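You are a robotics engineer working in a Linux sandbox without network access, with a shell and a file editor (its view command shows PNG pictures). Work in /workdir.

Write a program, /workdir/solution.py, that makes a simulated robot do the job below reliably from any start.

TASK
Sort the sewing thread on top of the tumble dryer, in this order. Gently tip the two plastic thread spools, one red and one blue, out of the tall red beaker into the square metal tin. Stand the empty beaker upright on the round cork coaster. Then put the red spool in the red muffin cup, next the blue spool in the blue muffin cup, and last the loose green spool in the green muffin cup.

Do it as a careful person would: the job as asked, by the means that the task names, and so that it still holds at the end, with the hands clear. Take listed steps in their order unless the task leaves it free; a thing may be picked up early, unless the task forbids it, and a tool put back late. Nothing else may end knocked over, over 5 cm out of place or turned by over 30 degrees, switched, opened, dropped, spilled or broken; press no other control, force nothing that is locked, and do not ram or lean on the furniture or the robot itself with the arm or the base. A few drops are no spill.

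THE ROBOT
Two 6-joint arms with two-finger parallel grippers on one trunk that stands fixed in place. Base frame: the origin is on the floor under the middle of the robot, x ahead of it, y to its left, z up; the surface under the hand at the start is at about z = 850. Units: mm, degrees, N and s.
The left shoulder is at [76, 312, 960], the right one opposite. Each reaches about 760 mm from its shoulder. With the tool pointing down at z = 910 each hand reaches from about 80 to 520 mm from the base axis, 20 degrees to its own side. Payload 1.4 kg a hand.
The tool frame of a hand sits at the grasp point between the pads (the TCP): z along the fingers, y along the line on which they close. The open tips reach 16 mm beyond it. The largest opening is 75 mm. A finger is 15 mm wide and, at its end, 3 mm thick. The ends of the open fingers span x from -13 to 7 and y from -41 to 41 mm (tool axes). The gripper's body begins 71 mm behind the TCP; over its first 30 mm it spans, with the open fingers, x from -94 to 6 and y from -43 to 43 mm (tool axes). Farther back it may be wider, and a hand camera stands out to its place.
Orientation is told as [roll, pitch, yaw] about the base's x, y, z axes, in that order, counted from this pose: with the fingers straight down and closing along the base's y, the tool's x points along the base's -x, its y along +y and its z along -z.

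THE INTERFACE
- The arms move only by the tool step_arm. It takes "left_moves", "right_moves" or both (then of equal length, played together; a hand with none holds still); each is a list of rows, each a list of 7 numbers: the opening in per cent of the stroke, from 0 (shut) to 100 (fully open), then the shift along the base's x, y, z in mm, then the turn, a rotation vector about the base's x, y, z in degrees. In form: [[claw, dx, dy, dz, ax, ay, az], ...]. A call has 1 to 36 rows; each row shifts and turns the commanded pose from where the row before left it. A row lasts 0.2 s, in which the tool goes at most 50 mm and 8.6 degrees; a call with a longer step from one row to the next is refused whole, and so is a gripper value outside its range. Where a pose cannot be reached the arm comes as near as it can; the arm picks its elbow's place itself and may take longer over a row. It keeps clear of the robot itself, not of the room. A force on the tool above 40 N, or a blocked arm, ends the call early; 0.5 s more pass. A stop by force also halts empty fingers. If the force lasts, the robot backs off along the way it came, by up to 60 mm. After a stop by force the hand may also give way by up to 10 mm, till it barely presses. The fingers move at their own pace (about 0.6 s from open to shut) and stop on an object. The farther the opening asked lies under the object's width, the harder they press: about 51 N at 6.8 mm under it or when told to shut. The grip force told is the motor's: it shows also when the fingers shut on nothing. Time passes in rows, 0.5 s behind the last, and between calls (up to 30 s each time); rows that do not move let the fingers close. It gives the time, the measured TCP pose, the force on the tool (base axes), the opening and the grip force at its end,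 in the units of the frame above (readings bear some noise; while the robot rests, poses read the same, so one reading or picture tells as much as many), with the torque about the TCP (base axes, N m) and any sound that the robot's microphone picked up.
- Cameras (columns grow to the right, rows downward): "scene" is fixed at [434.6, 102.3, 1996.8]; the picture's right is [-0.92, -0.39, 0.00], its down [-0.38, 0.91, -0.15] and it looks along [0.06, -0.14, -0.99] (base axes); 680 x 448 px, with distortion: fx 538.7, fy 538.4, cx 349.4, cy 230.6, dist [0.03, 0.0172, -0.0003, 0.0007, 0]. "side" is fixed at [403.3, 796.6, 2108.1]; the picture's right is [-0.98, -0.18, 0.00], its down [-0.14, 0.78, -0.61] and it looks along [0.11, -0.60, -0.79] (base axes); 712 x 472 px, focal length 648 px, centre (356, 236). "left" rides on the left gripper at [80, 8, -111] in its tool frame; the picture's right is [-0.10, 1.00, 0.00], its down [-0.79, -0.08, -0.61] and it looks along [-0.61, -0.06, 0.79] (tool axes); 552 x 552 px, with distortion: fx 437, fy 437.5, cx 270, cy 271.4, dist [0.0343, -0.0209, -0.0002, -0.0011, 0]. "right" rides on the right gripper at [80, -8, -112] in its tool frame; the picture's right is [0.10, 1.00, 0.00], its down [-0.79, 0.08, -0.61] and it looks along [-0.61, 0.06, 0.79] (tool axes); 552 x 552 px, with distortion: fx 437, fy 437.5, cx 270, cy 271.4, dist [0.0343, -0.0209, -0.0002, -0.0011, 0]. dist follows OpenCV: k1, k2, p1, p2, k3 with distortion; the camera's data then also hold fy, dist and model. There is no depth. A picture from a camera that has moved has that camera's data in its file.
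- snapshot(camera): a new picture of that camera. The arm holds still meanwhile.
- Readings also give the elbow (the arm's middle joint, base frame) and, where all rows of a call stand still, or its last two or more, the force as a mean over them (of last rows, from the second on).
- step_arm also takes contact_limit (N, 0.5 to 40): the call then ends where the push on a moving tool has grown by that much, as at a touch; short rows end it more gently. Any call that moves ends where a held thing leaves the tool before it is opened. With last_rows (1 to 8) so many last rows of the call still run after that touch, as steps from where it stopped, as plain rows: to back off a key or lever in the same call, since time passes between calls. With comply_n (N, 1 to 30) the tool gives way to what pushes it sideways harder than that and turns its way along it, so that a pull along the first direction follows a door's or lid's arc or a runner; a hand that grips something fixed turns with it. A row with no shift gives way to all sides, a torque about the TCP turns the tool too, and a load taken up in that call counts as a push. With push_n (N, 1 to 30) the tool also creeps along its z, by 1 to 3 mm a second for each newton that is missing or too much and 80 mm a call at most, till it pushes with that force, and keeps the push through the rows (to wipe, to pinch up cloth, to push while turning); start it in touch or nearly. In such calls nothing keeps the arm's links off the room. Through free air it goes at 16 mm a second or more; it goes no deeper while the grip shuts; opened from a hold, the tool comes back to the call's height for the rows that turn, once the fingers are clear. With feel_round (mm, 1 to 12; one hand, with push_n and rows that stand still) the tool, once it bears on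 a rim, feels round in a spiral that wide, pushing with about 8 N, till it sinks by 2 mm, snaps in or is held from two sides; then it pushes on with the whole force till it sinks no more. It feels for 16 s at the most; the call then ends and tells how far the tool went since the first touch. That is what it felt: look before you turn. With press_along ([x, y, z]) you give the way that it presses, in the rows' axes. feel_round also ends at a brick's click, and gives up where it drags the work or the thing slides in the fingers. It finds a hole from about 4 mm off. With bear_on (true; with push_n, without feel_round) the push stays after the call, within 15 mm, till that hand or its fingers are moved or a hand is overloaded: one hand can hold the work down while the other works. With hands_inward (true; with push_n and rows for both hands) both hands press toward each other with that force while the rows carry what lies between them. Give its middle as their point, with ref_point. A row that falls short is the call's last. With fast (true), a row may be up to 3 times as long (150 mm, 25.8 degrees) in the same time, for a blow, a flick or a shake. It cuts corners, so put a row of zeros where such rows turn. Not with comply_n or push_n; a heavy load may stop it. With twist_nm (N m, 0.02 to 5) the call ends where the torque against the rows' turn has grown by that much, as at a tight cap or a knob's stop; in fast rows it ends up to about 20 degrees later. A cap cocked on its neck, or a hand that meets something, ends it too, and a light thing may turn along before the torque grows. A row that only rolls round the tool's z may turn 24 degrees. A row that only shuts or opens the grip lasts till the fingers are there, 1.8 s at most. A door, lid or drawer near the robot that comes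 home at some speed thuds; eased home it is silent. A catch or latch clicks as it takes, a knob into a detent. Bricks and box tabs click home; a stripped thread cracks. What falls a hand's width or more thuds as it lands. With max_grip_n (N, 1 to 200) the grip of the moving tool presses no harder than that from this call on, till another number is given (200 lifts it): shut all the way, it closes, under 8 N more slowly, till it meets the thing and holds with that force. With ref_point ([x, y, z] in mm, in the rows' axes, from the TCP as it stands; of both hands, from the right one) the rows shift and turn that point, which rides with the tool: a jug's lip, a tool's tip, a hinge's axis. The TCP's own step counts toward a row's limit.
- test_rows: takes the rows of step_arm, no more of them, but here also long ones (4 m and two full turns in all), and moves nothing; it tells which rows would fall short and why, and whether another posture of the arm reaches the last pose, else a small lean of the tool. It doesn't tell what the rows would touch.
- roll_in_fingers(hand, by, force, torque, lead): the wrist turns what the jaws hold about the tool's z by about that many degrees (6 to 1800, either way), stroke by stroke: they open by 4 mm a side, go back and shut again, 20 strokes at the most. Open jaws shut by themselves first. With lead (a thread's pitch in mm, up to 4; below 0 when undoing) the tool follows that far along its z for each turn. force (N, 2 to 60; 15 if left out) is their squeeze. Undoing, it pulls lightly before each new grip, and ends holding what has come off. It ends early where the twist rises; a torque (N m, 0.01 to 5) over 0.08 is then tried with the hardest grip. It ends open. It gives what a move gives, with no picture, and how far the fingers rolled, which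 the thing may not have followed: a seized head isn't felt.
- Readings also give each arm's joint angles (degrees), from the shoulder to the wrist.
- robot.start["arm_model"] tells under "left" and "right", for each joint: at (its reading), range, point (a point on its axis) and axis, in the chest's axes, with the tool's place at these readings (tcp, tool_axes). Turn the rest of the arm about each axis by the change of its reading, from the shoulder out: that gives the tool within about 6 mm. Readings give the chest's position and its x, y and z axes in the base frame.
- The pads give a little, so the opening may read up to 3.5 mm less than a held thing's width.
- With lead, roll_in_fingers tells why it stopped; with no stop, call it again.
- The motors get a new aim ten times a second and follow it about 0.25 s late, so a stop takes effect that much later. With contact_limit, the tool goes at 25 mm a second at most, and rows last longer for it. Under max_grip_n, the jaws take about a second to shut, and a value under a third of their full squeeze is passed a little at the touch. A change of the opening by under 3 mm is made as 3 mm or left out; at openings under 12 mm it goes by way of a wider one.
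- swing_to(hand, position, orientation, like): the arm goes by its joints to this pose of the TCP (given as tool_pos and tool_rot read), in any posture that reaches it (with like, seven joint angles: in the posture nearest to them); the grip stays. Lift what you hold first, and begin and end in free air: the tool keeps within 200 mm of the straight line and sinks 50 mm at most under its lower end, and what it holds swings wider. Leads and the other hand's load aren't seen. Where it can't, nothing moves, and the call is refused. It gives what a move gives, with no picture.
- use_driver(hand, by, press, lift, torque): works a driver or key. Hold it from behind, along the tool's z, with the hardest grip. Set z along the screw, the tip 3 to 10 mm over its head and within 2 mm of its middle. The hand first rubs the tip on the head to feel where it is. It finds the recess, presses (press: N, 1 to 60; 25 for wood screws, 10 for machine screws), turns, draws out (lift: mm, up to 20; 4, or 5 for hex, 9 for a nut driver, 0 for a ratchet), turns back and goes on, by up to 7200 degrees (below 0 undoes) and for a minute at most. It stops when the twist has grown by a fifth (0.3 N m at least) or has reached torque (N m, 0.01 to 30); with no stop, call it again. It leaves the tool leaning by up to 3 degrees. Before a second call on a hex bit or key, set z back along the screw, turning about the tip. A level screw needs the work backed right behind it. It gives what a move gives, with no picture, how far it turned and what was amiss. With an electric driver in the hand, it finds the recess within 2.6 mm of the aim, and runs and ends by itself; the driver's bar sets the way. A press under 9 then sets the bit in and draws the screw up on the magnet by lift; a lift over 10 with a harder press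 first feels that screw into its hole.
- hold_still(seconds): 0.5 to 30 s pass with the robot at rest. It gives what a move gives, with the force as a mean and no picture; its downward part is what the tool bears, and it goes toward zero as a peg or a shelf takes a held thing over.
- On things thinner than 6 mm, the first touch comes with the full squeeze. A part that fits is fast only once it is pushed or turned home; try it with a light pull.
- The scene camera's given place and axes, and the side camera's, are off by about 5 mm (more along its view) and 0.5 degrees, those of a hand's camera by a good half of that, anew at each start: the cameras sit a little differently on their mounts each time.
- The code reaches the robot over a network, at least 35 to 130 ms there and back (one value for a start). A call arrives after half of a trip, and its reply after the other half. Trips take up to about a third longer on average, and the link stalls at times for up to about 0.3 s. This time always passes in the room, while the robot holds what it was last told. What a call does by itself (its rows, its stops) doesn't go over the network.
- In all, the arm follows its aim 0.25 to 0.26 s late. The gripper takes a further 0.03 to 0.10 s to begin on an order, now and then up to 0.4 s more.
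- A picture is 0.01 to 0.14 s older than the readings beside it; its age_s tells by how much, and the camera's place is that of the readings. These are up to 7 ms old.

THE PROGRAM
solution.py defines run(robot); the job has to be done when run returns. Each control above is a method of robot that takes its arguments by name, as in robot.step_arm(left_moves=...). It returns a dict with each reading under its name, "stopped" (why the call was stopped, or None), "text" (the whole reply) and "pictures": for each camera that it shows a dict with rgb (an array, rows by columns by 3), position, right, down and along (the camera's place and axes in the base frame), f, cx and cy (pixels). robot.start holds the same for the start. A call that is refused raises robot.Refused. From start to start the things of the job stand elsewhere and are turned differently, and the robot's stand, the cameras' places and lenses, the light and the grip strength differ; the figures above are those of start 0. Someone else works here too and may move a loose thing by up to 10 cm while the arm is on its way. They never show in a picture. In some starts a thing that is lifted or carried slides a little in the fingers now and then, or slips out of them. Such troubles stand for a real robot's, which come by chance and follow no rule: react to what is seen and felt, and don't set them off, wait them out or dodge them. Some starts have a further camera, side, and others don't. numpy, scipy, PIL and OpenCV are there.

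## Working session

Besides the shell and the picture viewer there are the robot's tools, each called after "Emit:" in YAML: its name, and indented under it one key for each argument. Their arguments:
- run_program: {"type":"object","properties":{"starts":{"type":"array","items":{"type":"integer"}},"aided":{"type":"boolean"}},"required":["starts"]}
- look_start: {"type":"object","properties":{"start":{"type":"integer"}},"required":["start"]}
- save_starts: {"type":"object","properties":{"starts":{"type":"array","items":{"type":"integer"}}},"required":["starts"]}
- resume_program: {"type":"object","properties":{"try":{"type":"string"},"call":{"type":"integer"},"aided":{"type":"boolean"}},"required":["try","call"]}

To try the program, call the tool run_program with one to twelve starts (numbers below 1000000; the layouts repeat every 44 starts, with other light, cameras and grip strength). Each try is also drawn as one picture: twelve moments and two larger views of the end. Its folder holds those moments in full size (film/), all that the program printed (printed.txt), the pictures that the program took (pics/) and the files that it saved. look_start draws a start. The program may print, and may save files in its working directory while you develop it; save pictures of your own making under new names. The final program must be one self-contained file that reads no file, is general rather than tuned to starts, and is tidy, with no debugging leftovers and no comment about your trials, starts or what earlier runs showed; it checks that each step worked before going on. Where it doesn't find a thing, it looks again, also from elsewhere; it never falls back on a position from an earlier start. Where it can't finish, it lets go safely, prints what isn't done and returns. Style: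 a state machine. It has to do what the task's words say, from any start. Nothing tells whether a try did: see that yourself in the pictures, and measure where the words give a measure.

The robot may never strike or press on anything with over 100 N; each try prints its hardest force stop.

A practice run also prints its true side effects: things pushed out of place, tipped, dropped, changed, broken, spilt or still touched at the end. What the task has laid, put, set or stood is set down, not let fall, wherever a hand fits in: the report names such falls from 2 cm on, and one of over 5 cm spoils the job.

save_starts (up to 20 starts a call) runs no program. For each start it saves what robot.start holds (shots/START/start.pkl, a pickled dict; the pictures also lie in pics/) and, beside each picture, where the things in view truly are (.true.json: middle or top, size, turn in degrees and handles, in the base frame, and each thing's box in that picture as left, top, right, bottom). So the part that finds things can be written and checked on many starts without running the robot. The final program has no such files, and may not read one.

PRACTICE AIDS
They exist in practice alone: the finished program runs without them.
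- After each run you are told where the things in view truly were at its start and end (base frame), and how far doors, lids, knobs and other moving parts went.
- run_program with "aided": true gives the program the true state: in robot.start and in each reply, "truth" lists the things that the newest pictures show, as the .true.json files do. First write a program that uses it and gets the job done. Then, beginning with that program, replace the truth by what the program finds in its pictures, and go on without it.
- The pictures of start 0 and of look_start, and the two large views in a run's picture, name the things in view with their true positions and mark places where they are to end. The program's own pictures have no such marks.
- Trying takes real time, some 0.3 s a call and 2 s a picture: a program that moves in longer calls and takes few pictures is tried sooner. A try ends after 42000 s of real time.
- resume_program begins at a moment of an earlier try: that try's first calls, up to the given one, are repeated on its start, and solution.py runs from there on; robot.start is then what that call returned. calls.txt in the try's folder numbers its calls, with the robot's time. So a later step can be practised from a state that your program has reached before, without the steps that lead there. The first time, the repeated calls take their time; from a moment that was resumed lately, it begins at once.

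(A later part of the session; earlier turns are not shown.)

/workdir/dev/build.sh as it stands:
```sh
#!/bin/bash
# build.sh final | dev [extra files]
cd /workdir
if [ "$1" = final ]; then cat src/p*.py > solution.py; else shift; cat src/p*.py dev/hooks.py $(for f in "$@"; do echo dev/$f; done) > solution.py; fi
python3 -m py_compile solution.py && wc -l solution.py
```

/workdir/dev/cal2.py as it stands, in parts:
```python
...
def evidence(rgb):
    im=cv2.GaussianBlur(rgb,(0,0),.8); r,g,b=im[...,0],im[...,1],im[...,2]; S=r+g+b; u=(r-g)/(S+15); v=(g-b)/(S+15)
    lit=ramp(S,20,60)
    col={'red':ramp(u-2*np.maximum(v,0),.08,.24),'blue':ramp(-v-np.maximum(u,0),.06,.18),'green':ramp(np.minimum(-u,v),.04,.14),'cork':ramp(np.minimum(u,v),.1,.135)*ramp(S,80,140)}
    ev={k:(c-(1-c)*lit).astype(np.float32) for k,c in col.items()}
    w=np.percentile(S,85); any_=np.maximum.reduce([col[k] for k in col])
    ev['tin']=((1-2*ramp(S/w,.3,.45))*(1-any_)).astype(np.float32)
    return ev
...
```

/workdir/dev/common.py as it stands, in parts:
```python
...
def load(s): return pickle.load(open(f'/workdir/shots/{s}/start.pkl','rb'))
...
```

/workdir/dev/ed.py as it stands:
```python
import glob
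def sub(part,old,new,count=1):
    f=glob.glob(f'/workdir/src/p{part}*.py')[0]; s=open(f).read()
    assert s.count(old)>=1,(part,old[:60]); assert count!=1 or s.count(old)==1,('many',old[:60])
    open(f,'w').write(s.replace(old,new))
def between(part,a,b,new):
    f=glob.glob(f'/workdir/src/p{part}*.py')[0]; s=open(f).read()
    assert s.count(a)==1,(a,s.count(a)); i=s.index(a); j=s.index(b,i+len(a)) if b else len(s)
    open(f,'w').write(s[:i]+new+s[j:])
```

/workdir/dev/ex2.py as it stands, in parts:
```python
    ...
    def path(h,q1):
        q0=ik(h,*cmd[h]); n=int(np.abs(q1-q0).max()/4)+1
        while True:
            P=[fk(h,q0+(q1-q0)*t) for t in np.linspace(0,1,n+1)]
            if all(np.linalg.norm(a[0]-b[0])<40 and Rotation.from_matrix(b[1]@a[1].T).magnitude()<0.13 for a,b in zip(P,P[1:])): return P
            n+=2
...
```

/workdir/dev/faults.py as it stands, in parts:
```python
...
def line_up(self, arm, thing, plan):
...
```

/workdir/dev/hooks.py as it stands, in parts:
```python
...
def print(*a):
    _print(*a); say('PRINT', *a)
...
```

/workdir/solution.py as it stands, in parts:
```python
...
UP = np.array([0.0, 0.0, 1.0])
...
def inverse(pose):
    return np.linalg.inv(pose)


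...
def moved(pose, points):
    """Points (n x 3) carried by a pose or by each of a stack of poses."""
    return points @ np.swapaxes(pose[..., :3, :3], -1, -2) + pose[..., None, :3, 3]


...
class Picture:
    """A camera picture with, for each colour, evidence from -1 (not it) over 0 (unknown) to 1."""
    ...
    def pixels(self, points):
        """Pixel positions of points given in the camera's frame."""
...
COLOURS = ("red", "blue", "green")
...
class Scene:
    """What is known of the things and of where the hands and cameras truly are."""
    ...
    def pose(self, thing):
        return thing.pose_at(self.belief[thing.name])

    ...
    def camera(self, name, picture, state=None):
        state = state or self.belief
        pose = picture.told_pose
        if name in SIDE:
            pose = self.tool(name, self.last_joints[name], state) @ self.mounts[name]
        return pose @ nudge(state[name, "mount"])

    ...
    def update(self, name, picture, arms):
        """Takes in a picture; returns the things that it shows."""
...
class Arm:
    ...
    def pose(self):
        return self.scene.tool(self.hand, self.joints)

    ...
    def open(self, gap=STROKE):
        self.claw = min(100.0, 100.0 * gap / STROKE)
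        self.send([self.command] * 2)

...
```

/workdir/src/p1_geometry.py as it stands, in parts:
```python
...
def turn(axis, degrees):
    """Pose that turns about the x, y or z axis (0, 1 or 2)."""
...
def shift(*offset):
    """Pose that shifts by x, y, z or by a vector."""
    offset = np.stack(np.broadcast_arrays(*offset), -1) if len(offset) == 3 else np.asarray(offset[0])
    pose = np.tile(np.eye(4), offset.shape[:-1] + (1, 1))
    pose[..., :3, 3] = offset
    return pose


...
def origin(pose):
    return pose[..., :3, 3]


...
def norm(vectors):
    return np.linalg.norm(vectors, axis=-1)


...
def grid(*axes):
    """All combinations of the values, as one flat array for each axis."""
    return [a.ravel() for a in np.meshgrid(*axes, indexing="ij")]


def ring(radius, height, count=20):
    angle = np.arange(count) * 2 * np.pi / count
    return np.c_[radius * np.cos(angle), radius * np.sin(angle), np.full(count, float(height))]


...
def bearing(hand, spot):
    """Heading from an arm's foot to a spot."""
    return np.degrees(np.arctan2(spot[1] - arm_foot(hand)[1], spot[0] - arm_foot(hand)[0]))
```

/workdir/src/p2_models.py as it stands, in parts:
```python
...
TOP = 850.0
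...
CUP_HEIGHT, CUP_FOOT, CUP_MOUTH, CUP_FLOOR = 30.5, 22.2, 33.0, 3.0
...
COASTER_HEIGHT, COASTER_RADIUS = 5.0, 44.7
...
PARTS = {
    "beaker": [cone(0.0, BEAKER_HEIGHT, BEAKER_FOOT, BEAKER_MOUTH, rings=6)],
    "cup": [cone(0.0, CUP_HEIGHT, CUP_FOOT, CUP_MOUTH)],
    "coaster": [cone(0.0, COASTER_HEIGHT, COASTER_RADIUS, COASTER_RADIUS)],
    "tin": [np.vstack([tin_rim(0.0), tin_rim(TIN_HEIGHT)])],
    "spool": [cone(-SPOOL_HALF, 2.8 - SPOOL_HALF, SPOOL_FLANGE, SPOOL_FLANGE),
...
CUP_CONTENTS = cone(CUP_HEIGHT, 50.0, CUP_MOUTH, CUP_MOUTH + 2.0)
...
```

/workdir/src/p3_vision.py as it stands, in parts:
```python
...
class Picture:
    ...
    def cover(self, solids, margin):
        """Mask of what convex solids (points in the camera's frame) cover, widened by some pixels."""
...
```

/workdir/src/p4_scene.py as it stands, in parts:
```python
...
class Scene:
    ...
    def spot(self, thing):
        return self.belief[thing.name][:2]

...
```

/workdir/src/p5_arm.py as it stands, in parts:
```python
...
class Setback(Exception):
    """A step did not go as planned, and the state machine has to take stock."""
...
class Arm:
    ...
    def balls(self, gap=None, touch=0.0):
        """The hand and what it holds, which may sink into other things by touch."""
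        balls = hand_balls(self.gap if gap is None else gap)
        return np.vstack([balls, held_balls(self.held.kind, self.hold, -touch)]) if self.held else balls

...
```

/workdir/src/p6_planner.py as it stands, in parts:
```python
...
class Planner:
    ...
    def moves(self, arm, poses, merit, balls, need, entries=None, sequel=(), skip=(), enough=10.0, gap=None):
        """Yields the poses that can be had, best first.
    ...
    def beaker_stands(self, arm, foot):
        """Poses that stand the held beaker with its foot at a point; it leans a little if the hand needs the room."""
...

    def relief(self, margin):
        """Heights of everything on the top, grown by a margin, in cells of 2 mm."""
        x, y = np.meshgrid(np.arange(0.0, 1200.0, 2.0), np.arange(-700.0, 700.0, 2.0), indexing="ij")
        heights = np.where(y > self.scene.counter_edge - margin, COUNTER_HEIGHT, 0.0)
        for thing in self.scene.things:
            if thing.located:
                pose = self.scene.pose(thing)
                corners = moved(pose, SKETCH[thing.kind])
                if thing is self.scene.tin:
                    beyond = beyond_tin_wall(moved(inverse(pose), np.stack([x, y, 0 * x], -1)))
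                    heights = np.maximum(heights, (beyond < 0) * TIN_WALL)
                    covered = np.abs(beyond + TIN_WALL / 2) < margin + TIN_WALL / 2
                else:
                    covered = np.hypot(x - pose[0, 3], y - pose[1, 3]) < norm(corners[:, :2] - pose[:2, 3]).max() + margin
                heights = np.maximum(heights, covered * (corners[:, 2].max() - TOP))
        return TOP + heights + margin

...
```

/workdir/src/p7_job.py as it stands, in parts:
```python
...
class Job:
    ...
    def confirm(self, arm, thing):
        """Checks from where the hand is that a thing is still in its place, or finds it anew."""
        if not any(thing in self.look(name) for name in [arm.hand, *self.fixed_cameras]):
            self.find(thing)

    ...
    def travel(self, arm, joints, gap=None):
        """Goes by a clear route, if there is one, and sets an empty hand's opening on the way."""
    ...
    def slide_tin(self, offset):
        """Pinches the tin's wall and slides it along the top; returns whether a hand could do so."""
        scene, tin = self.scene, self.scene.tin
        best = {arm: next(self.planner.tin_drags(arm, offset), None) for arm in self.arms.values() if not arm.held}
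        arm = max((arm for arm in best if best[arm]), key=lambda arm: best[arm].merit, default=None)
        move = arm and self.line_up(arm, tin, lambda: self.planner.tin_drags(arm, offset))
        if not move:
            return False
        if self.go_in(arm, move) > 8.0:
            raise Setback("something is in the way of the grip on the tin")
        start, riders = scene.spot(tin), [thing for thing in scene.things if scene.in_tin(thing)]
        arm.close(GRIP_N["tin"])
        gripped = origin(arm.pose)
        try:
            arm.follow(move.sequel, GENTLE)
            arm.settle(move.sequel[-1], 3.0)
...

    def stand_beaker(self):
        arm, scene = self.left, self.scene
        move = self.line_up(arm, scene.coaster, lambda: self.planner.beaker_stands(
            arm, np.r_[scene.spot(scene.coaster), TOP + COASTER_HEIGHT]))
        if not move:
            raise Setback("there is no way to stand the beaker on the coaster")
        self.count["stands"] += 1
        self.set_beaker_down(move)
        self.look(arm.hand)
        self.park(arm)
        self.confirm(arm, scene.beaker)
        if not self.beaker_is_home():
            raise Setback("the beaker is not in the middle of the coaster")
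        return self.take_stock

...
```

```bash
cd /workdir/dev && python3 - <<'EOF'
from ed import *
sub(6, '''    def relief(self, margin):''', '''    def beside(self, arm, stand):
        """Poses near that of a stand at which neither the arm nor the beaker hides the coaster from above."""
        away, rise = grid(np.arange(90.0, 271.0, 22.5), [35.0, 70.0])
        offsets = origin(turn(2, bearing(arm.hand, origin(stand)) + away) @ shift(115.0, 0.0, rise))
        return self.moves(arm, shift(offsets) @ stand, -0.05 * rise - 0.02 * np.abs(away - 180), arm.balls(), 15.0, enough=15.0)

    def relief(self, margin):''')
between(7, '''    def stand_beaker(self):''', '''        if not move:
            raise Setback("there is no way to stand''', '''    def stand_beaker(self):
        """Stands the beaker on the coaster, after a last look at that from beside it."""
        arm, scene = self.left, self.scene

        def stands():
            return self.planner.beaker_stands(arm, np.r_[scene.spot(scene.coaster), TOP + COASTER_HEIGHT])

        for stand in islice(stands(), 1):
            if any(self.travel(arm, move.joints) for move in islice(self.planner.beside(arm, stand.pose), 6)):
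                self.confirm(arm, scene.coaster)
        move = self.line_up(arm, scene.coaster, stands)
''')
EOF
cd .. && grep -n "def shift" -A12 src/p1_geometry.py | head -30; cat dev/mock.py | head -70
```

```text
27:def shift(*offset):
28-    """Pose that shifts by x, y, z or by a vector."""
29-    offset = np.stack(np.broadcast_arrays(*offset), -1) if len(offset) == 3 else np.asarray(offset[0])
30-    pose = np.tile(np.eye(4), offset.shape[:-1] + (1, 1))
31-    pose[..., :3, 3] = offset
32-    return pose
33-
34-
35-def nudge(twist):
36-    """Pose from a shift and a rotation vector."""
37-    pose = shift(twist[..., :3])
38-    pose[..., :3, :3] = Rotation.from_rotvec(twist[..., 3:], degrees=True).as_matrix()
39-    return pose
from t4 import *
import traceback
class Mock:
    class Refused(Exception): pass
    def __init__(s,n):
        s.start=load(n); T=truth(n); s.rng=np.random.default_rng(n); s.t=0; s.n=0
        s.P={h:read_pose(s.start,h) for h in SIDE}; s.gap={h:75. for h in SIDE}; s.held={}
        s.X={k.replace('_',' '):shift(T[k][0]+float(__import__('os').environ.get('DX',0)),T[k][1],TOP+(20 if 'spool' in k else 0))@turn(2,T['tin_yaw'] if k=='tin' else 0) for k in T if k not in('dial','tin_yaw')}
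        s.tin0=origin(s.X['tin']).copy(); s.incup={}; s.notes=[]
    def reply(s):
        r={'stopped':None}
        for h,P in s.P.items():
            r[h+'_tool_pos']=origin(P); r[h+'_tool_rot']=Rotation.from_matrix(P[:3,:3]*[-1,1,-1]).as_euler('xyz',degrees=True)
            r[h+'_joint angles']=np.insert(solve_joints(h,P)[0],2,0); r[h+'_finger_gap']=s.gap[h]
        return r
    def swing_to(s,**kw): return s.reply()
    def hold_still(s,seconds): s.t+=seconds; return s.reply()
    def step_arm(s,max_grip_n=None,**kw):
        (k,rows),=kw.items(); h=k[:-6]; s.n+=1; s.t+=.2*len(rows)+.6; assert 1<=len(rows)<=36
        for row in rows:
            row=np.array(row); assert norm(row[1:4])<=50 and norm(row[4:])<=8.6 and 0<=row[0]<=100,row
            P0=s.P[h]; P=nudge(row[1:])@P0; P[:3,3]=origin(P0)+row[1:4]; s.P[h]=P
            if h in s.held and row[0]>0:
                n,H=s.held.pop(h)
                if 'spool' in n:
                    c=n.replace('spool','cup'); d=origin(s.X[n])-origin(s.X[c]); s.notes.append('%s d%.0f z%.0f'%(n[0],norm(d[:2]),d[2])); del s.X[n]
            if h in s.held:
                n,H=s.held[h]; old=origin(s.X[n]).copy(); s.X[n]=P@H
                if n=='tin':
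                    for m in('red spool','blue spool'):
                        if m in s.X: s.X[m]=shift((origin(s.X[n])-old)*[1,1,0])@s.X[m]
                if n=='beaker' and tilt(s.X[n])>110 and 'red spool' not in s.X and not s.incup:
                    s.incup={1:1}; B=s.X[n]; lip=moved(B,ring(40,130,36)); lip=lip[lip[:,2].argmin()]; fl=unit(B[:3,2]*[1,1,0]); Ti=inverse(s.X['tin'])
                    s.notes.append('lip %.0f %s flow %.0f'%(lip[2]-850,moved(Ti,lip[None])[0,:2].round(),np.degrees(np.arctan2(fl[1],fl[0]))))
                    for m in('red spool','blue spool'):
                        while 1:
                            p=moved(Ti,(lip+fl*s.rng.uniform(50,170)+s.rng.normal(0,30,3))[None])[0,:2]; y=s.rng.uniform(0,180)
                            if abs(p[0])>75: y=90
                            elif abs(p[1])>75: y=0
                            e=np.abs([np.cos(np.radians(y)),np.sin(np.radians(y))]); lim=96-20*e-13.9*e[::-1]
                            X=s.X['tin']@shift(*np.clip(p,-lim,lim),4.)@turn(2,y)@spool_rest(True)
                            if m=='red spool' or distance_to('spool',moved(inverse(s.X['red spool'])@X,SKIN['spool'])).min()>0 and norm(origin(X)-origin(s.X['red spool']))>28: break
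                        s.X[m]=X
            elif row[0]==0 and max_grip_n:
                d={n:(distance_to(n.split()[-1],moved(inverse(X),origin(P)[None]))[0]) for n,X in s.X.items() if 'cup' not in n}
                n=min(d,key=d.get); s.gap[h]=0
                if d[n]<4:
                    H=inverse(P)@s.X[n]; s.held[h]=(n,seated(H) if 'spool' in n else H); s.gap[h]={'beaker':67,'tin':3}.get(n,39 if abs(H[1,2])>.75 else 24)
            else:
                s.gap[h]=row[0]*.75; tips=moved(P,np.vstack(fingers(s.gap[h]))); dv=(origin(P)-origin(P0))*[1,1,0]
                for m in('red spool','blue spool'):
                    if m in s.X and 1<norm(dv)<5 and abs(row[3])<1.5 and distance_to('spool',moved(inverse(s.X[m]),tips)).min()<0: s.X[m]=shift(dv*.8)@s.X[m]
        return s.reply()
def look(self,camera):
    r=self.robot; r.t+=.1; r.looks=getattr(r,'looks',0)+1; held=[a.held for a in self.arms.values()]; seen=[]
    for t in self.scene.things:
        if t.sought and t not in held and t.name in r.X:
            X=r.X[t.name]; ly=t.kind=='spool' and tilt(X)>45; yaw=np.degrees(np.arctan2(*X[1::-1,2 if ly else 0]))
            self.scene.put(t,[*origin(X)[:2],yaw if ly or t.kind=="tin" else 0],shift(self.scene.floor(origin(X)[None,:2])[0]*UP)@spool_rest(ly) if t.kind=='spool' else None,1.); seen.append(t); t.seen_near=True
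    self.scene.counter_edge=max(self.scene.counter_edge,*(r.X[k][1,3]+50 for k in('beaker','coaster') if k not in [getattr(h,'name',0) for h in held]))
    return seen
Job.look=look; Scene.update=lambda *a:[]; Scene.follow_hand=lambda *a:None; TRAIL*=0
SEQ=[]
def _w(name,ab):
    f=getattr(Job,name)
    def g(self): SEQ.append(ab); return f(self)
    setattr(Job,name,g)
for n,ab in dict(draw_tin='D',take_beaker='B',pour='P',stand_beaker='S',take_spool='t',free_spool='F',put_spool='p',check_spool='c',return_tin='R',finish='.',recover='!',give_up='X').items(): _w(n,ab)
if __name__=='__main__':
  for n in (map(int,sys.argv[1:])):
```

```bash
cd /workdir && cat > dev/cups.py <<'EOF'
import sys,pickle,glob,numpy as np,cv2
sys.path.insert(0,'/workdir')
import solution as S
from solution import *
def crops(run):
    L=pickle.load(open(f'/workdir/runs/{run}/log.pkl','rb')); out=[]; st=None; last=None
    for e in L:
        if e[0]=='state': st=e[2]; done=e[4]['sorted']; first=True
        if e[0]=='call' and e[2]=='snapshot': last=e[4]
        if e[0]=='look' and st=='check_spool' and e[2]=='right' and first:
            first=False; col=next(c for c in COLOURS if c not in done)
            out.append((col,last['pictures']['right'],e[4]))
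    return out
def scene_of(state,start):
    sc=Scene(start); sc.belief.__dict__.update(state['belief']); sc.__dict__.update(state['other'])
    for t in sc.things: t.__dict__.update(state['things'][t.name])
    return sc
if __name__=='__main__':
    start=pickle.load(open('/workdir/shots/0/start.pkl','rb')); tiles=[]
    for run in sys.argv[1:]:
        for col,shot,state in crops(run):
            sc=scene_of(state,start); pic=Picture(shot); view=inverse(sc.camera('right',pic))
            c=pic.pixels(moved(view,(origin(sc.pose(sc.cups[col]))+20*UP)[None]))[0]
            im=cv2.getRectSubPix(np.ascontiguousarray(shot['rgb']),(170,170),tuple(map(float,c))); tiles.append(im)
    while len(tiles)%6: tiles.append(0*tiles[0])
    cv2.imwrite('/workdir/dev/z.png',np.vstack([np.hstack(tiles[i:i+6]) for i in range(0,len(tiles),6)])[...,::-1])
EOF
dev/build.sh final; python3 dev/cups.py 017_start100 017_start101 017_start103 017_start104 017_start108 017_start109 017_start111 017_start112
```

```text
1939 solution.pyTraceback (most recent call last):
  File "/workdir/dev/cups.py", line 21, in <module>
    for col,shot,state in crops(run):
                          ~~~~~^^^^^
  File "/workdir/dev/cups.py", line 8, in crops
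    if e[0]=='state': st=e[2]; done=e[4]['sorted']; first=True
       ~^^^
KeyError: 0
```

View /workdir/dev/z.png

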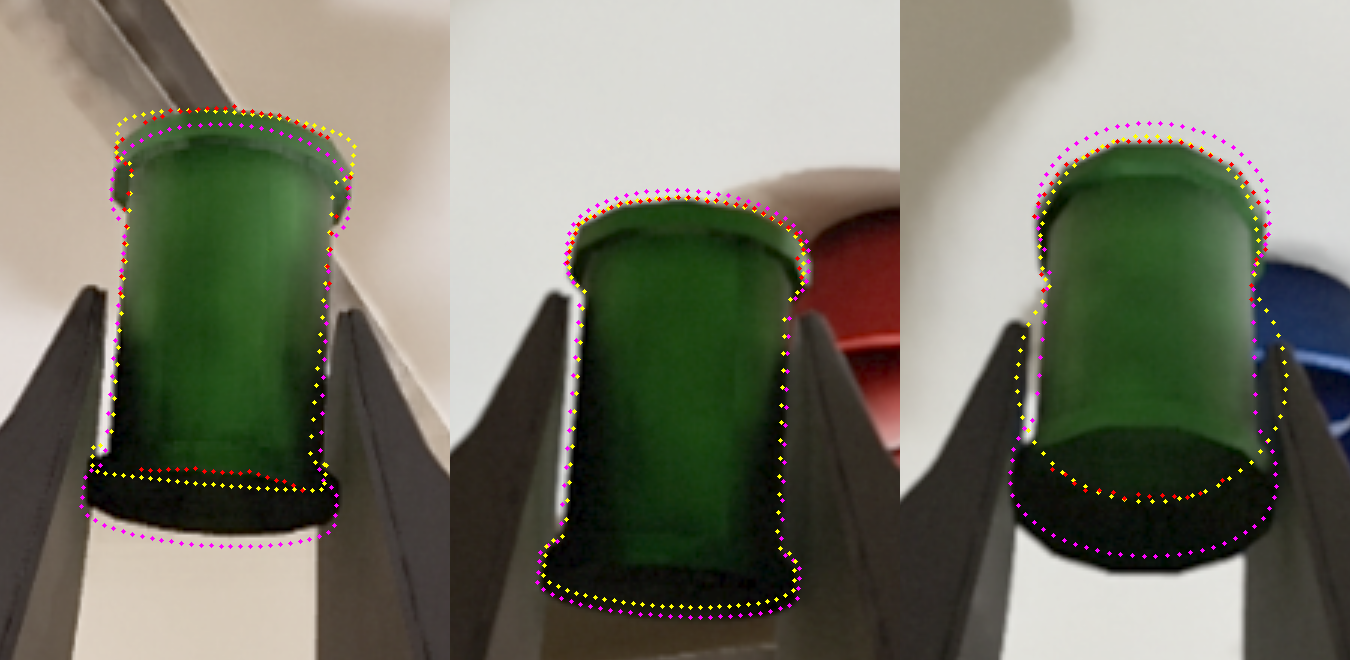

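```bash
cd /workdir && tail -5 dev/hooks.py; head -12 dev/rp.py
```

```text
        say(traceback.format_exc()); _print(LINES[-1][-600:])
    finally:
        say('calls', rec.n, 'robot time', rec.last.get('time_s'), 'real %.0f' % (time.time() - t0), 'cpu %.0f' % time.process_time())
        _print(LINES[-1])
        pickle.dump((robot.start, LOG), open('log.pkl', 'wb'))
from lib import *
import sys,copy
class R: pass
def logof(run): return pickle.load(open(glob.glob(f'/workdir/runs/{run}*/log.pkl' if '_' not in run else f'/workdir/runs/{run}/log.pkl')[0],'rb'))
def restore(start,st):
    r=R(); r.start=start; sc=Scene(start); sc.belief.__dict__.update(copy.deepcopy(st['belief']))
    for t in sc.things: t.__dict__.update(st['things'][t.name])
    sc.__dict__.update(copy.deepcopy(st['other'])); arms={h:Arm(r,sc,h) for h in SIDE}
    for h,a in arms.items():
        a.__dict__.update(copy.deepcopy(st['arms'][h])); a.held=next((t for t in sc.things if t.name==a.held),None)
    return sc,arms
def relook(start,L,n,pre=None):
```

```bash
cd /workdir && sed -i "s|L=pickle.load(open(f'/workdir/runs/{run}/log.pkl','rb'));|L=pickle.load(open(f'/workdir/runs/{run}/log.pkl','rb'))[1];|" dev/cups.py && python3 dev/cups.py 017_start100 017_start101 017_start103 017_start104 017_start108 017_start109 017_start111 017_start112
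```

```text
(no output)
```

View /workdir/dev/z.png

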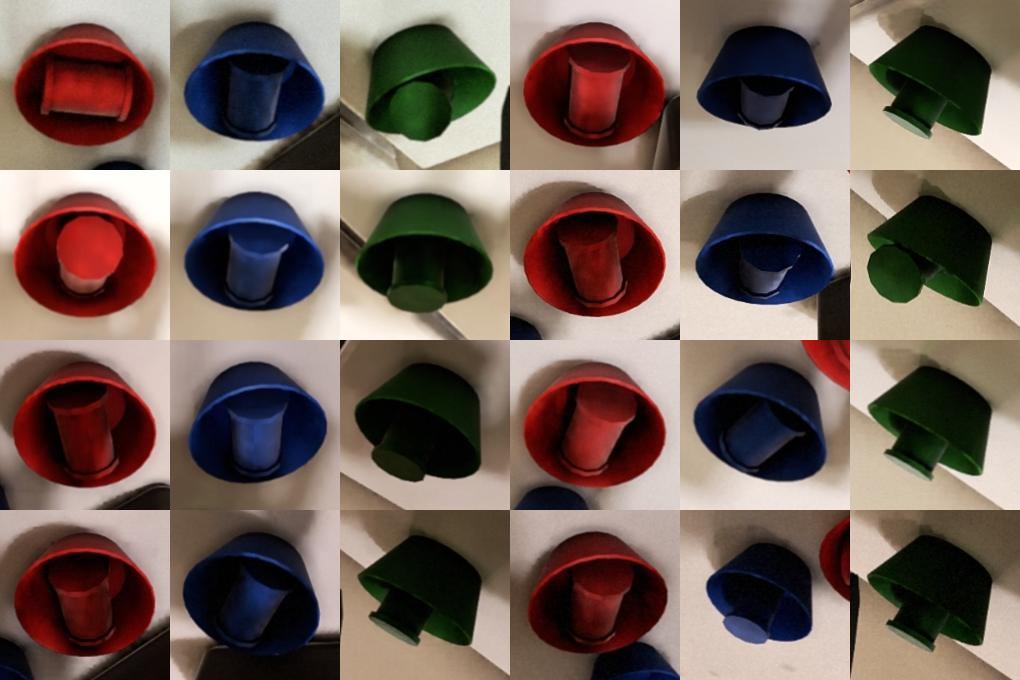

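```bash
cd /workdir && sed -n 1,130p src/p3_vision.py; sed -n 14,52p src/p2_models.py; sed -n '/^class Thing/,$p' src/p2_models.py
```

```text
# ----------------------------------------------------------------------------------------------
# Vision: colour evidence, silhouette search and outline tracing
# ----------------------------------------------------------------------------------------------

DARK_KINDS = ("tin", "fingers")
Trace = namedtuple("Trace", "points pixels normals weight support share pose")


def sample(image, pixels):
    """Image values at an array of pixel positions; zero beyond the border."""
    rows = pixels.reshape(len(pixels), -1, 2).astype(np.float32)
    values = [cv2.remap(image, rows[i:i + 30000], None, cv2.INTER_LINEAR) for i in range(0, len(rows), 30000)]
    return np.concatenate(values).reshape(pixels.shape[:-1] + image.shape[2:])


def in_front(points):
    return (points[..., 2] > 15) & (norm(points[..., :2]) < 1.5 * points[..., 2])


def robust_fit(residuals, mean, information, rounds=5):
    """Gauss-Newton fit with a Gaussian prior; residuals maps a stack of states to whitened errors."""
    state, probes = mean.copy(), np.vstack([np.zeros(len(mean)), 0.01 * np.eye(len(mean))])
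    for _ in range(rounds):
        values = residuals(state + probes)
        error, slope = values[0], (values[1:] - values[0]).T / 0.01
        weighted = slope.T / np.sqrt(1.0 + (error / 0.7) ** 2)
        total = weighted @ slope + information
        state = state - np.linalg.solve(total, weighted @ error + information @ (state - mean))
    misfit = (residuals(state[None]) ** 2).sum() + (state - mean) @ information @ (state - mean)
    return state, np.linalg.inv(total), misfit


class Picture:
    """A camera picture with, for each colour, evidence from -1 (not it) over 0 (unknown) to 1."""

    def __init__(self, shot):
        self.rgb = np.asarray(shot["rgb"], np.float32)
        self.focal = np.array([shot["f"], shot.get("fy", shot["f"])], float)
        self.centre = np.array([shot["cx"], shot["cy"]], float)
        self.distortion = np.asarray(shot.get("dist", np.zeros(5)), float)
        self.told_pose = shift(np.asarray(shot["position"], float))
        axes = np.array([shot["right"], shot["down"], shot["along"]], float).T
        self.told_pose[:3, :3] = Rotation.from_matrix(axes).as_matrix()
        red, green, blue = np.moveaxis(cv2.GaussianBlur(self.rgb, (0, 0), 0.8), -1, 0)
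        total = red + green + blue
        warm, leafy = (red - green) / (total + 15), (green - blue) / (total + 15)
        colours = {
            "red": ramp(warm - 2 * np.maximum(leafy, 0), 0.08, 0.24),
            "blue": ramp(np.minimum(-leafy - warm, -2.5 * leafy), 0.025, 0.125),
            "green": ramp(np.minimum(-warm, leafy), 0.04, 0.14),
            "cork": ramp(np.minimum(warm, leafy), 0.085, 0.125) * ramp(total, 50, 100),
        }
        self.evidence = {name: it - (1 - it) * ramp(total, -1, 50) ** 2 for name, it in colours.items()}
        dark = np.clip(np.log2(0.5 * np.percentile(total, 88) / (total + 1)), -1, 1.5).astype(np.float32)
        self.evidence["dark"] = dark * (np.maximum.reduce(list(colours.values())) < 0.6)

    def pixels(self, points):
        """Pixel positions of points given in the camera's frame."""
        depth = np.maximum(points[..., 2], 1.0)
        x, y = points[..., 0] / depth, points[..., 1] / depth
        k1, k2, p1, p2, k3 = self.distortion
        r2 = np.minimum(x * x + y * y, 1.5)
        radial = 1 + r2 * (k1 + r2 * (k2 + r2 * k3))
        bent = [x * radial + 2 * p1 * x * y + p2 * (r2 + 2 * x * x), y * radial + 2 * p2 * x * y + p1 * (r2 + 2 * y * y)]
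        return np.stack(bent, -1) * self.focal + self.centre

    def cover(self, solids, margin):
        """Mask of what convex solids (points in the camera's frame) cover, widened by some pixels."""
        mask = np.zeros(self.rgb.shape[:2], np.uint8)
        for points in solids:
            points = points[points[:, 2] > 12]
            if len(points) >= 3:
                cv2.fillConvexPoly(mask, cv2.convexHull(self.pixels(points).round().astype(np.int32)), 1)
        return cv2.dilate(mask, np.ones((2 * margin + 1,) * 2, np.uint8)) > 0

    def match(self, evidence, kind, poses):
        """How well the silhouette of a shape fits at each pose in the camera's frame; 1 at best."""
        corners = moved(poses, SKETCH[kind]).astype(np.float32)
        pixels = self.pixels(corners).astype(np.float32)
        farthest = (pixels @ ring(1.0, 0.0, 8 if kind == "tin" else 12)[:, :2].T.astype(np.float32)).argmax(1)
        hull = np.take_along_axis(pixels, farthest[..., None], 1)
        ahead = np.roll(hull, -1, 1) - hull
        shares = (0.1, 0.3, 0.5, 0.7, 0.9) if kind == "tin" else (0.0, 0.5)
        middle = hull.mean(1, keepdims=True)
        spokes = np.concatenate([hull + ahead * share for share in shares], 1) - middle
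        band = unit(spokes) * (1.5 + norm(spokes).mean(1) * (0.05 if kind == "tin" else 0.14))[:, None, None]
        core, inner, outer = (sample(evidence, middle + at) for at in (0.45 * spokes, spokes - band, spokes + band))
        if kind == "tin":
            length = np.tile(norm(ahead), len(shares)) + 1e-3
            each = ((inner - outer) / 2).clip(0, 0.8) * (inner * outer != 0) * ramp(inner, -0.2, 1.0) + inner.clip(-1, 0.15)
            score = (each * length).sum(1) / length.sum(1)
        else:
            score = (0.35 * (core + core.clip(None, 0)) + 0.45 * (inner + inner.clip(None, 0))
                     - 1.2 * outer.clip(0) - 0.2 * outer.clip(None, 0) * inner.clip(0)).mean(1)
        return np.where(in_front(corners).all(1), score, -1.0)

    def lacks(self, evidence, kind, pose):
        """Whether the picture plainly shows something else where a shape should be."""
        middle = SKETCH[kind].mean(0)
        points = moved(pose, middle + np.vstack([share * (SKETCH[kind] - middle) for share in (0.3, 0.7)]))
        values = sample(evidence, self.pixels(points)[:, None])[:, 0] * in_front(points)
        return (values < -0.5).mean() > 0.5 and (values > 0.3).mean() < 0.2

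    def edges(self, evidence, kind, pixels, normals, reach):
        """Along each outward normal, the spot where the evidence ends, and whether there is one."""
        offsets = np.arange(-round(reach) - 5, round(reach) + 6.0)
        values = sample(evidence, pixels[:, None] + normals[:, None] * offsets[:, None])
        windows = np.lib.stride_tricks.sliding_window_view(values, 4, 1)
        inner, outer, shown = windows[:, :-7].mean(-1), windows[:, 7:].mean(-1), (windows != 0).all(-1)
        contrast = np.minimum(inner, np.maximum(-outer, (0.45 - 0.5 * outer) * shown[:, 7:] * (kind == "spool")))
        if kind in DARK_KINDS:
            contrast = (inner - outer) / 2 * ramp(inner, -0.4, 0.8) * (outer < 0.7) * shown[:, :-7] * shown[:, 7:]
        offsets = offsets[5:-5]
        merit = np.minimum(contrast, 0.6) + 0.15 * (values[:, 4:-6] - values[:, 6:-4] - np.abs(offsets) / reach)
        best = merit.argmax(1)
        offset = offsets[best]
        for _ in range(2):
            across = offset[:, None] + np.arange(-3.5, 3.6, 0.5)
            light = sample(self.rgb, pixels[:, None] + normals[:, None] * across[..., None]) ** 2.2
            behind = light[:, -2:].mean(1, keepdims=True)
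            step = light[:, :2].mean(1, keepdims=True) - behind
            shade = unit(behind + 300.0) * (kind not in DARK_KINDS)
            hue = step - 0.9 * (step * shade).sum(-1, keepdims=True) * shade
            share = ((light - behind) * hue).sum(-1) / ((step * hue).sum(-1) + 1e-6)
            offset = offset - 3.75 + 0.5 * share.clip(0, 1).sum(1)
        return pixels + normals * offset[:, None], contrast[np.arange(len(best)), best] > 0.3

    def silhouette(self, kind, pose):


def cone(low, high, low_radius, high_radius, rings=2, count=32):
    return np.vstack([ring(radius, height, count) for radius, height in
                      np.linspace([low_radius, low], [high_radius, high], rings)])


def tin_rim(height):
    corner = ring(TIN_CORNER, height, 16)[:5] + [TIN_HALF - TIN_CORNER, TIN_HALF - TIN_CORNER, 0.0]
    corners = moved(turn(2, [0, 90, 180, 270]), corner).reshape(-1, 3)
    return along(np.vstack([corners, corners[:1]]), 20.0)[:-1]


# Each shape is a union of convex parts. A spool's origin is its middle, the others' their foot.
PARTS = {
    "beaker": [cone(0.0, BEAKER_HEIGHT, BEAKER_FOOT, BEAKER_MOUTH, rings=6)],
    "cup": [cone(0.0, CUP_HEIGHT, CUP_FOOT, CUP_MOUTH)],
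    "coaster": [cone(0.0, COASTER_HEIGHT, COASTER_RADIUS, COASTER_RADIUS)],
    "tin": [np.vstack([tin_rim(0.0), tin_rim(TIN_HEIGHT)])],
    "spool": [cone(-SPOOL_HALF, 2.8 - SPOOL_HALF, SPOOL_FLANGE, SPOOL_FLANGE),
              cone(SPOOL_HALF - 2.8, SPOOL_HALF, SPOOL_FLANGE, SPOOL_FLANGE),
              cone(2.0 - SPOOL_HALF, SPOOL_HALF - 2.0, SPOOL_WAIST, SPOOL_WAIST)],
}
# A few corners of each shape, for quick work on many poses.
SKETCH = {
    "beaker": cone(0.0, BEAKER_HEIGHT, BEAKER_FOOT, BEAKER_MOUTH, count=16),
    "cup": cone(0.0, CUP_HEIGHT, CUP_FOOT, CUP_MOUTH, count=16),
    "coaster": cone(0.0, COASTER_HEIGHT, COASTER_RADIUS, COASTER_RADIUS, count=16),
    "tin": np.array(grid([-TIN_HALF, TIN_HALF], [-TIN_HALF, TIN_HALF], [0.0, TIN_HEIGHT])).T,
    "spool": cone(-SPOOL_HALF, SPOOL_HALF, SPOOL_FLANGE, SPOOL_FLANGE, count=12),
}
SKIN = {
    "beaker": cone(0.0, BEAKER_HEIGHT, BEAKER_FOOT, BEAKER_MOUTH, rings=12, count=16),
    "spool": cone(-SPOOL_HALF, SPOOL_HALF, SPOOL_FLANGE, SPOOL_FLANGE, rings=5, count=12),
    "tin": np.vstack([tin_rim(3.0), tin_rim(28.0), tin_rim(TIN_HEIGHT)]),
}
CUP_CONTENTS = cone(CUP_HEIGHT, 50.0, CUP_MOUTH, CUP_MOUTH + 2.0)
TIN_FACE = np.array(grid([TIN_HALF], np.linspace(-TIN_HALF, TIN_HALF, 21), [0.0, TIN_HEIGHT])).T

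class Thing:
    """A loose thing; once located, its place (x, y, yaw) is kept in the belief under its name."""

    def __init__(self, name, kind, colour):
        self.name, self.kind, self.colour = name, kind, colour
        self.rest = shift(0.0, 0.0, TOP)
        self.located, self.missing, self.seen_near, self.sought = False, False, False, True
        self.hint, self.let_go = None, False

    def pose_at(self, place):
        return shift(place[..., 0], place[..., 1], 0.0) @ turn(2, place[..., 2]) @ self.rest

    @property
    def lying(self):
        return tilt(self.rest) > 45


def spool_rest(lying):
    return shift(SPOOL_FLANGE * UP) @ turn(1, 90.0) if lying else shift(SPOOL_HALF * UP)
```

```bash
cd /workdir && cat > dev/cupdata.py <<'EOF'
from cups import *
start=pickle.load(open('/workdir/shots/0/start.pkl','rb')); D=[]
for f in sorted(glob.glob('/workdir/runs/01[3678]_*/log.pkl')):
    L=pickle.load(open(f,'rb'))[1]; run=f.split('/')[-2]; st=None; done=set(); nl=0
    for e in L:
        if e[0]=='state': st=e[2]; done=e[4]['sorted']; nl=0
        if e[0]=='call' and e[2]=='snapshot': last=e[4]
        if e[0]=='look' and e[2]=='right' and not e[4]['arms']['right']['held']:
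            nl+=1; shot=last['pictures']['right']; sc=scene_of(e[4],start); pic=None
            for col in COLOURS:
                cup=sc.cups[col]
                if cup.name not in e[5]: continue
                pic=pic or Picture(shot); cam=sc.camera('right',pic); pose=inverse(cam)@sc.pose(cup)
                px=pic.pixels(moved(pose,CUP_CONTENTS)); d=norm(origin(pose))
                if d>380 or px.min()<5 or px[:,0].max()>547 or px[:,1].max()>330: continue
                cur=st=='check_spool' and col==next(c for c in COLOURS if c not in done)
                D.append(dict(run=run,n=e[1],col=col,shot=shot,pose=pose,full=col in done or cur,cur=cur,d=d))
pickle.dump(D,open('/tmp/cupdata.pkl','wb')); print(len(D),sum(d['full'] for d in D),sum(d['cur'] for d in D))
EOF
cd dev && python3 cupdata.py && cat > cuptest.py <<'EOF'
from cups import *
D=pickle.load(open('/tmp/cupdata.pkl','rb'))
def metric(pic,colour,pose,show=False):
    size=pic.focal[0]/norm(origin(pose))
    light=np.log(cv2.GaussianBlur(pic.rgb.sum(-1),(0,0),0.6*size)+25)
    slope=np.hypot(*np.gradient(light))*size
    mouth=pic.cover([moved(pose,ring(CUP_MOUTH-4,CUP_HEIGHT,32))],0)
    floor=pic.cover([moved(pose,ring(CUP_FOOT+2,CUP_FLOOR,32))],1)&~pic.cover([moved(pose,ring(CUP_FOOT-5,CUP_FLOOR,32))],0)
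    inside=mouth&~floor
    above=pic.cover([moved(pose,CUP_CONTENTS)],0)&~pic.cover([moved(pose,PARTS['cup'][0])],2)&(pic.evidence[colour]>0.5)
    return np.percentile(slope[inside],[50,80,92]), above.sum()/size**2
R=[]
for d in D:
    p,a=metric(Picture(d['shot']),d['col'],d['pose']); R.append([d['full'],d['cur'],d['d'],*p,a])
R=np.array(R); np.set_printoptions(precision=3,suppress=True,linewidth=150)
for name,m in (('empty',R[:,0]==0),('full',R[:,0]==1),('cur',R[:,1]==1)):
    print(name,m.sum()); print(np.percentile(R[m,3:],[0,2,10,50,90,98,100],axis=0).T)
EOF
python3 cuptest.py
```

```text
179 138 99
empty 41
[[0.02  0.02  0.026 0.035 0.045 0.052 0.056]
 [0.033 0.036 0.042 0.066 0.091 0.105 0.11 ]
 [0.049 0.049 0.057 0.118 0.194 0.26  0.392]
 [0.    0.    0.    0.    0.    0.194 0.972]]
full 138
[[  0.029   0.042   0.055   0.082   0.127   0.174   0.195]
 [  0.073   0.089   0.107   0.168   0.286   0.427   0.462]
 [  0.159   0.173   0.214   0.334   0.586   0.776   0.819]
 [  0.      0.      0.      0.    156.082 339.85  370.711]]
cur 99
[[  0.041   0.045   0.055   0.08    0.108   0.123   0.136]
 [  0.085   0.09    0.106   0.161   0.243   0.304   0.42 ]
 [  0.161   0.174   0.203   0.324   0.467   0.613   0.776]
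 [  0.      0.      0.      0.    150.234 337.014 370.711]]
```

```bash
cd /workdir/dev && cat > cuptest2.py <<'EOF'
from cups import *
D=pickle.load(open('/tmp/cupdata.pkl','rb')); P=[Picture(d['shot']) for d in D]; full=np.array([d['full'] for d in D])
def maps(pic,colour,pose,sig,m1,off):
    size=pic.focal[0]/norm(origin(pose))
    light=np.log(cv2.GaussianBlur(pic.rgb.sum(-1),(0,0),sig*size)+off)
    slope=np.hypot(*np.gradient(light))*size
    mouth=pic.cover([moved(pose,ring(CUP_MOUTH-m1,CUP_HEIGHT,32))],0)
    floor=pic.cover([moved(pose,ring(CUP_FOOT+2,CUP_FLOOR,32))],1)&~pic.cover([moved(pose,ring(CUP_FOOT-6,CUP_FLOOR,32))],0)
    above=pic.cover([moved(pose,CUP_CONTENTS)],0)&~pic.cover([moved(pose,PARTS['cup'][0])],2)&(pic.evidence[colour]>0.5)
    return slope,mouth&~floor,above.sum()/size**2
for sig in (0.5,0.8):
  for m1 in (4,7,10):
    for off in (10,40):
        M=[maps(p,d['col'],d['pose'],sig,m1,off) for p,d in zip(P,D)]; ab=np.array([m[2]>20 for m in M]); s=''
        for q in (70,80,90,95):
            v=np.array([np.percentile(m[0][m[1]],q) for m in M]); e=np.sort(v[~full]); f=np.sort(v[full&~ab])
            s+=' | q%d e %.3f %.3f f %.3f %.3f'%(q,e[-3],e[-1],f[0],f[2])
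        print(sig,m1,off,s)
EOF
python3 cuptest2.py
```

```text
0.5 4 10  | q70 e 0.110 0.116 f 0.071 0.094 | q80 e 0.141 0.149 f 0.119 0.136 | q90 e 0.221 0.327 f 0.172 0.217 | q95 e 0.341 0.737 f 0.272 0.329
0.5 4 40  | q70 e 0.061 0.072 f 0.047 0.052 | q80 e 0.080 0.094 f 0.064 0.071 | q90 e 0.146 0.278 f 0.103 0.114 | q95 e 0.239 0.544 f 0.187 0.201
0.5 7 10  | q70 e 0.107 0.116 f 0.067 0.089 | q80 e 0.140 0.149 f 0.116 0.129 | q90 e 0.203 0.223 f 0.178 0.212 | q95 e 0.345 0.431 f 0.301 0.319
0.5 7 40  | q70 e 0.061 0.070 f 0.040 0.053 | q80 e 0.075 0.091 f 0.063 0.074 | q90 e 0.144 0.153 f 0.098 0.125 | q95 e 0.233 0.240 f 0.174 0.209
0.5 10 10  | q70 e 0.110 0.116 f 0.061 0.091 | q80 e 0.143 0.153 f 0.106 0.124 | q90 e 0.217 0.247 f 0.181 0.208 | q95 e 0.358 0.407 f 0.274 0.327
0.5 10 40  | q70 e 0.060 0.072 f 0.036 0.055 | q80 e 0.079 0.094 f 0.059 0.073 | q90 e 0.149 0.167 f 0.096 0.122 | q95 e 0.238 0.254 f 0.161 0.209
0.8 4 10  | q70 e 0.093 0.106 f 0.077 0.089 | q80 e 0.130 0.152 f 0.110 0.131 | q90 e 0.198 0.356 f 0.154 0.195 | q95 e 0.283 0.645 f 0.233 0.295
0.8 4 40  | q70 e 0.055 0.068 f 0.041 0.049 | q80 e 0.078 0.127 f 0.059 0.073 | q90 e 0.137 0.278 f 0.104 0.111 | q95 e 0.205 0.475 f 0.168 0.180
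0.8 7 10  | q70 e 0.085 0.101 f 0.063 0.086 | q80 e 0.116 0.127 f 0.110 0.119 | q90 e 0.177 0.197 f 0.164 0.195 | q95 e 0.276 0.461 f 0.258 0.278
0.8 7 40  | q70 e 0.052 0.065 f 0.036 0.041 | q80 e 0.066 0.082 f 0.054 0.071 | q90 e 0.125 0.134 f 0.092 0.114 | q95 e 0.198 0.311 f 0.152 0.183
0.8 10 10  | q70 e 0.088 0.105 f 0.051 0.085 | q80 e 0.118 0.136 f 0.106 0.115 | q90 e 0.185 0.219 f 0.175 0.193 | q95 e 0.286 0.394 f 0.245 0.287
0.8 10 40  | q70 e 0.050 0.068 f 0.031 0.047 | q80 e 0.066 0.084 f 0.050 0.069 | q90 e 0.130 0.146 f 0.086 0.117 | q95 e 0.212 0.291 f 0.138 0.179
```

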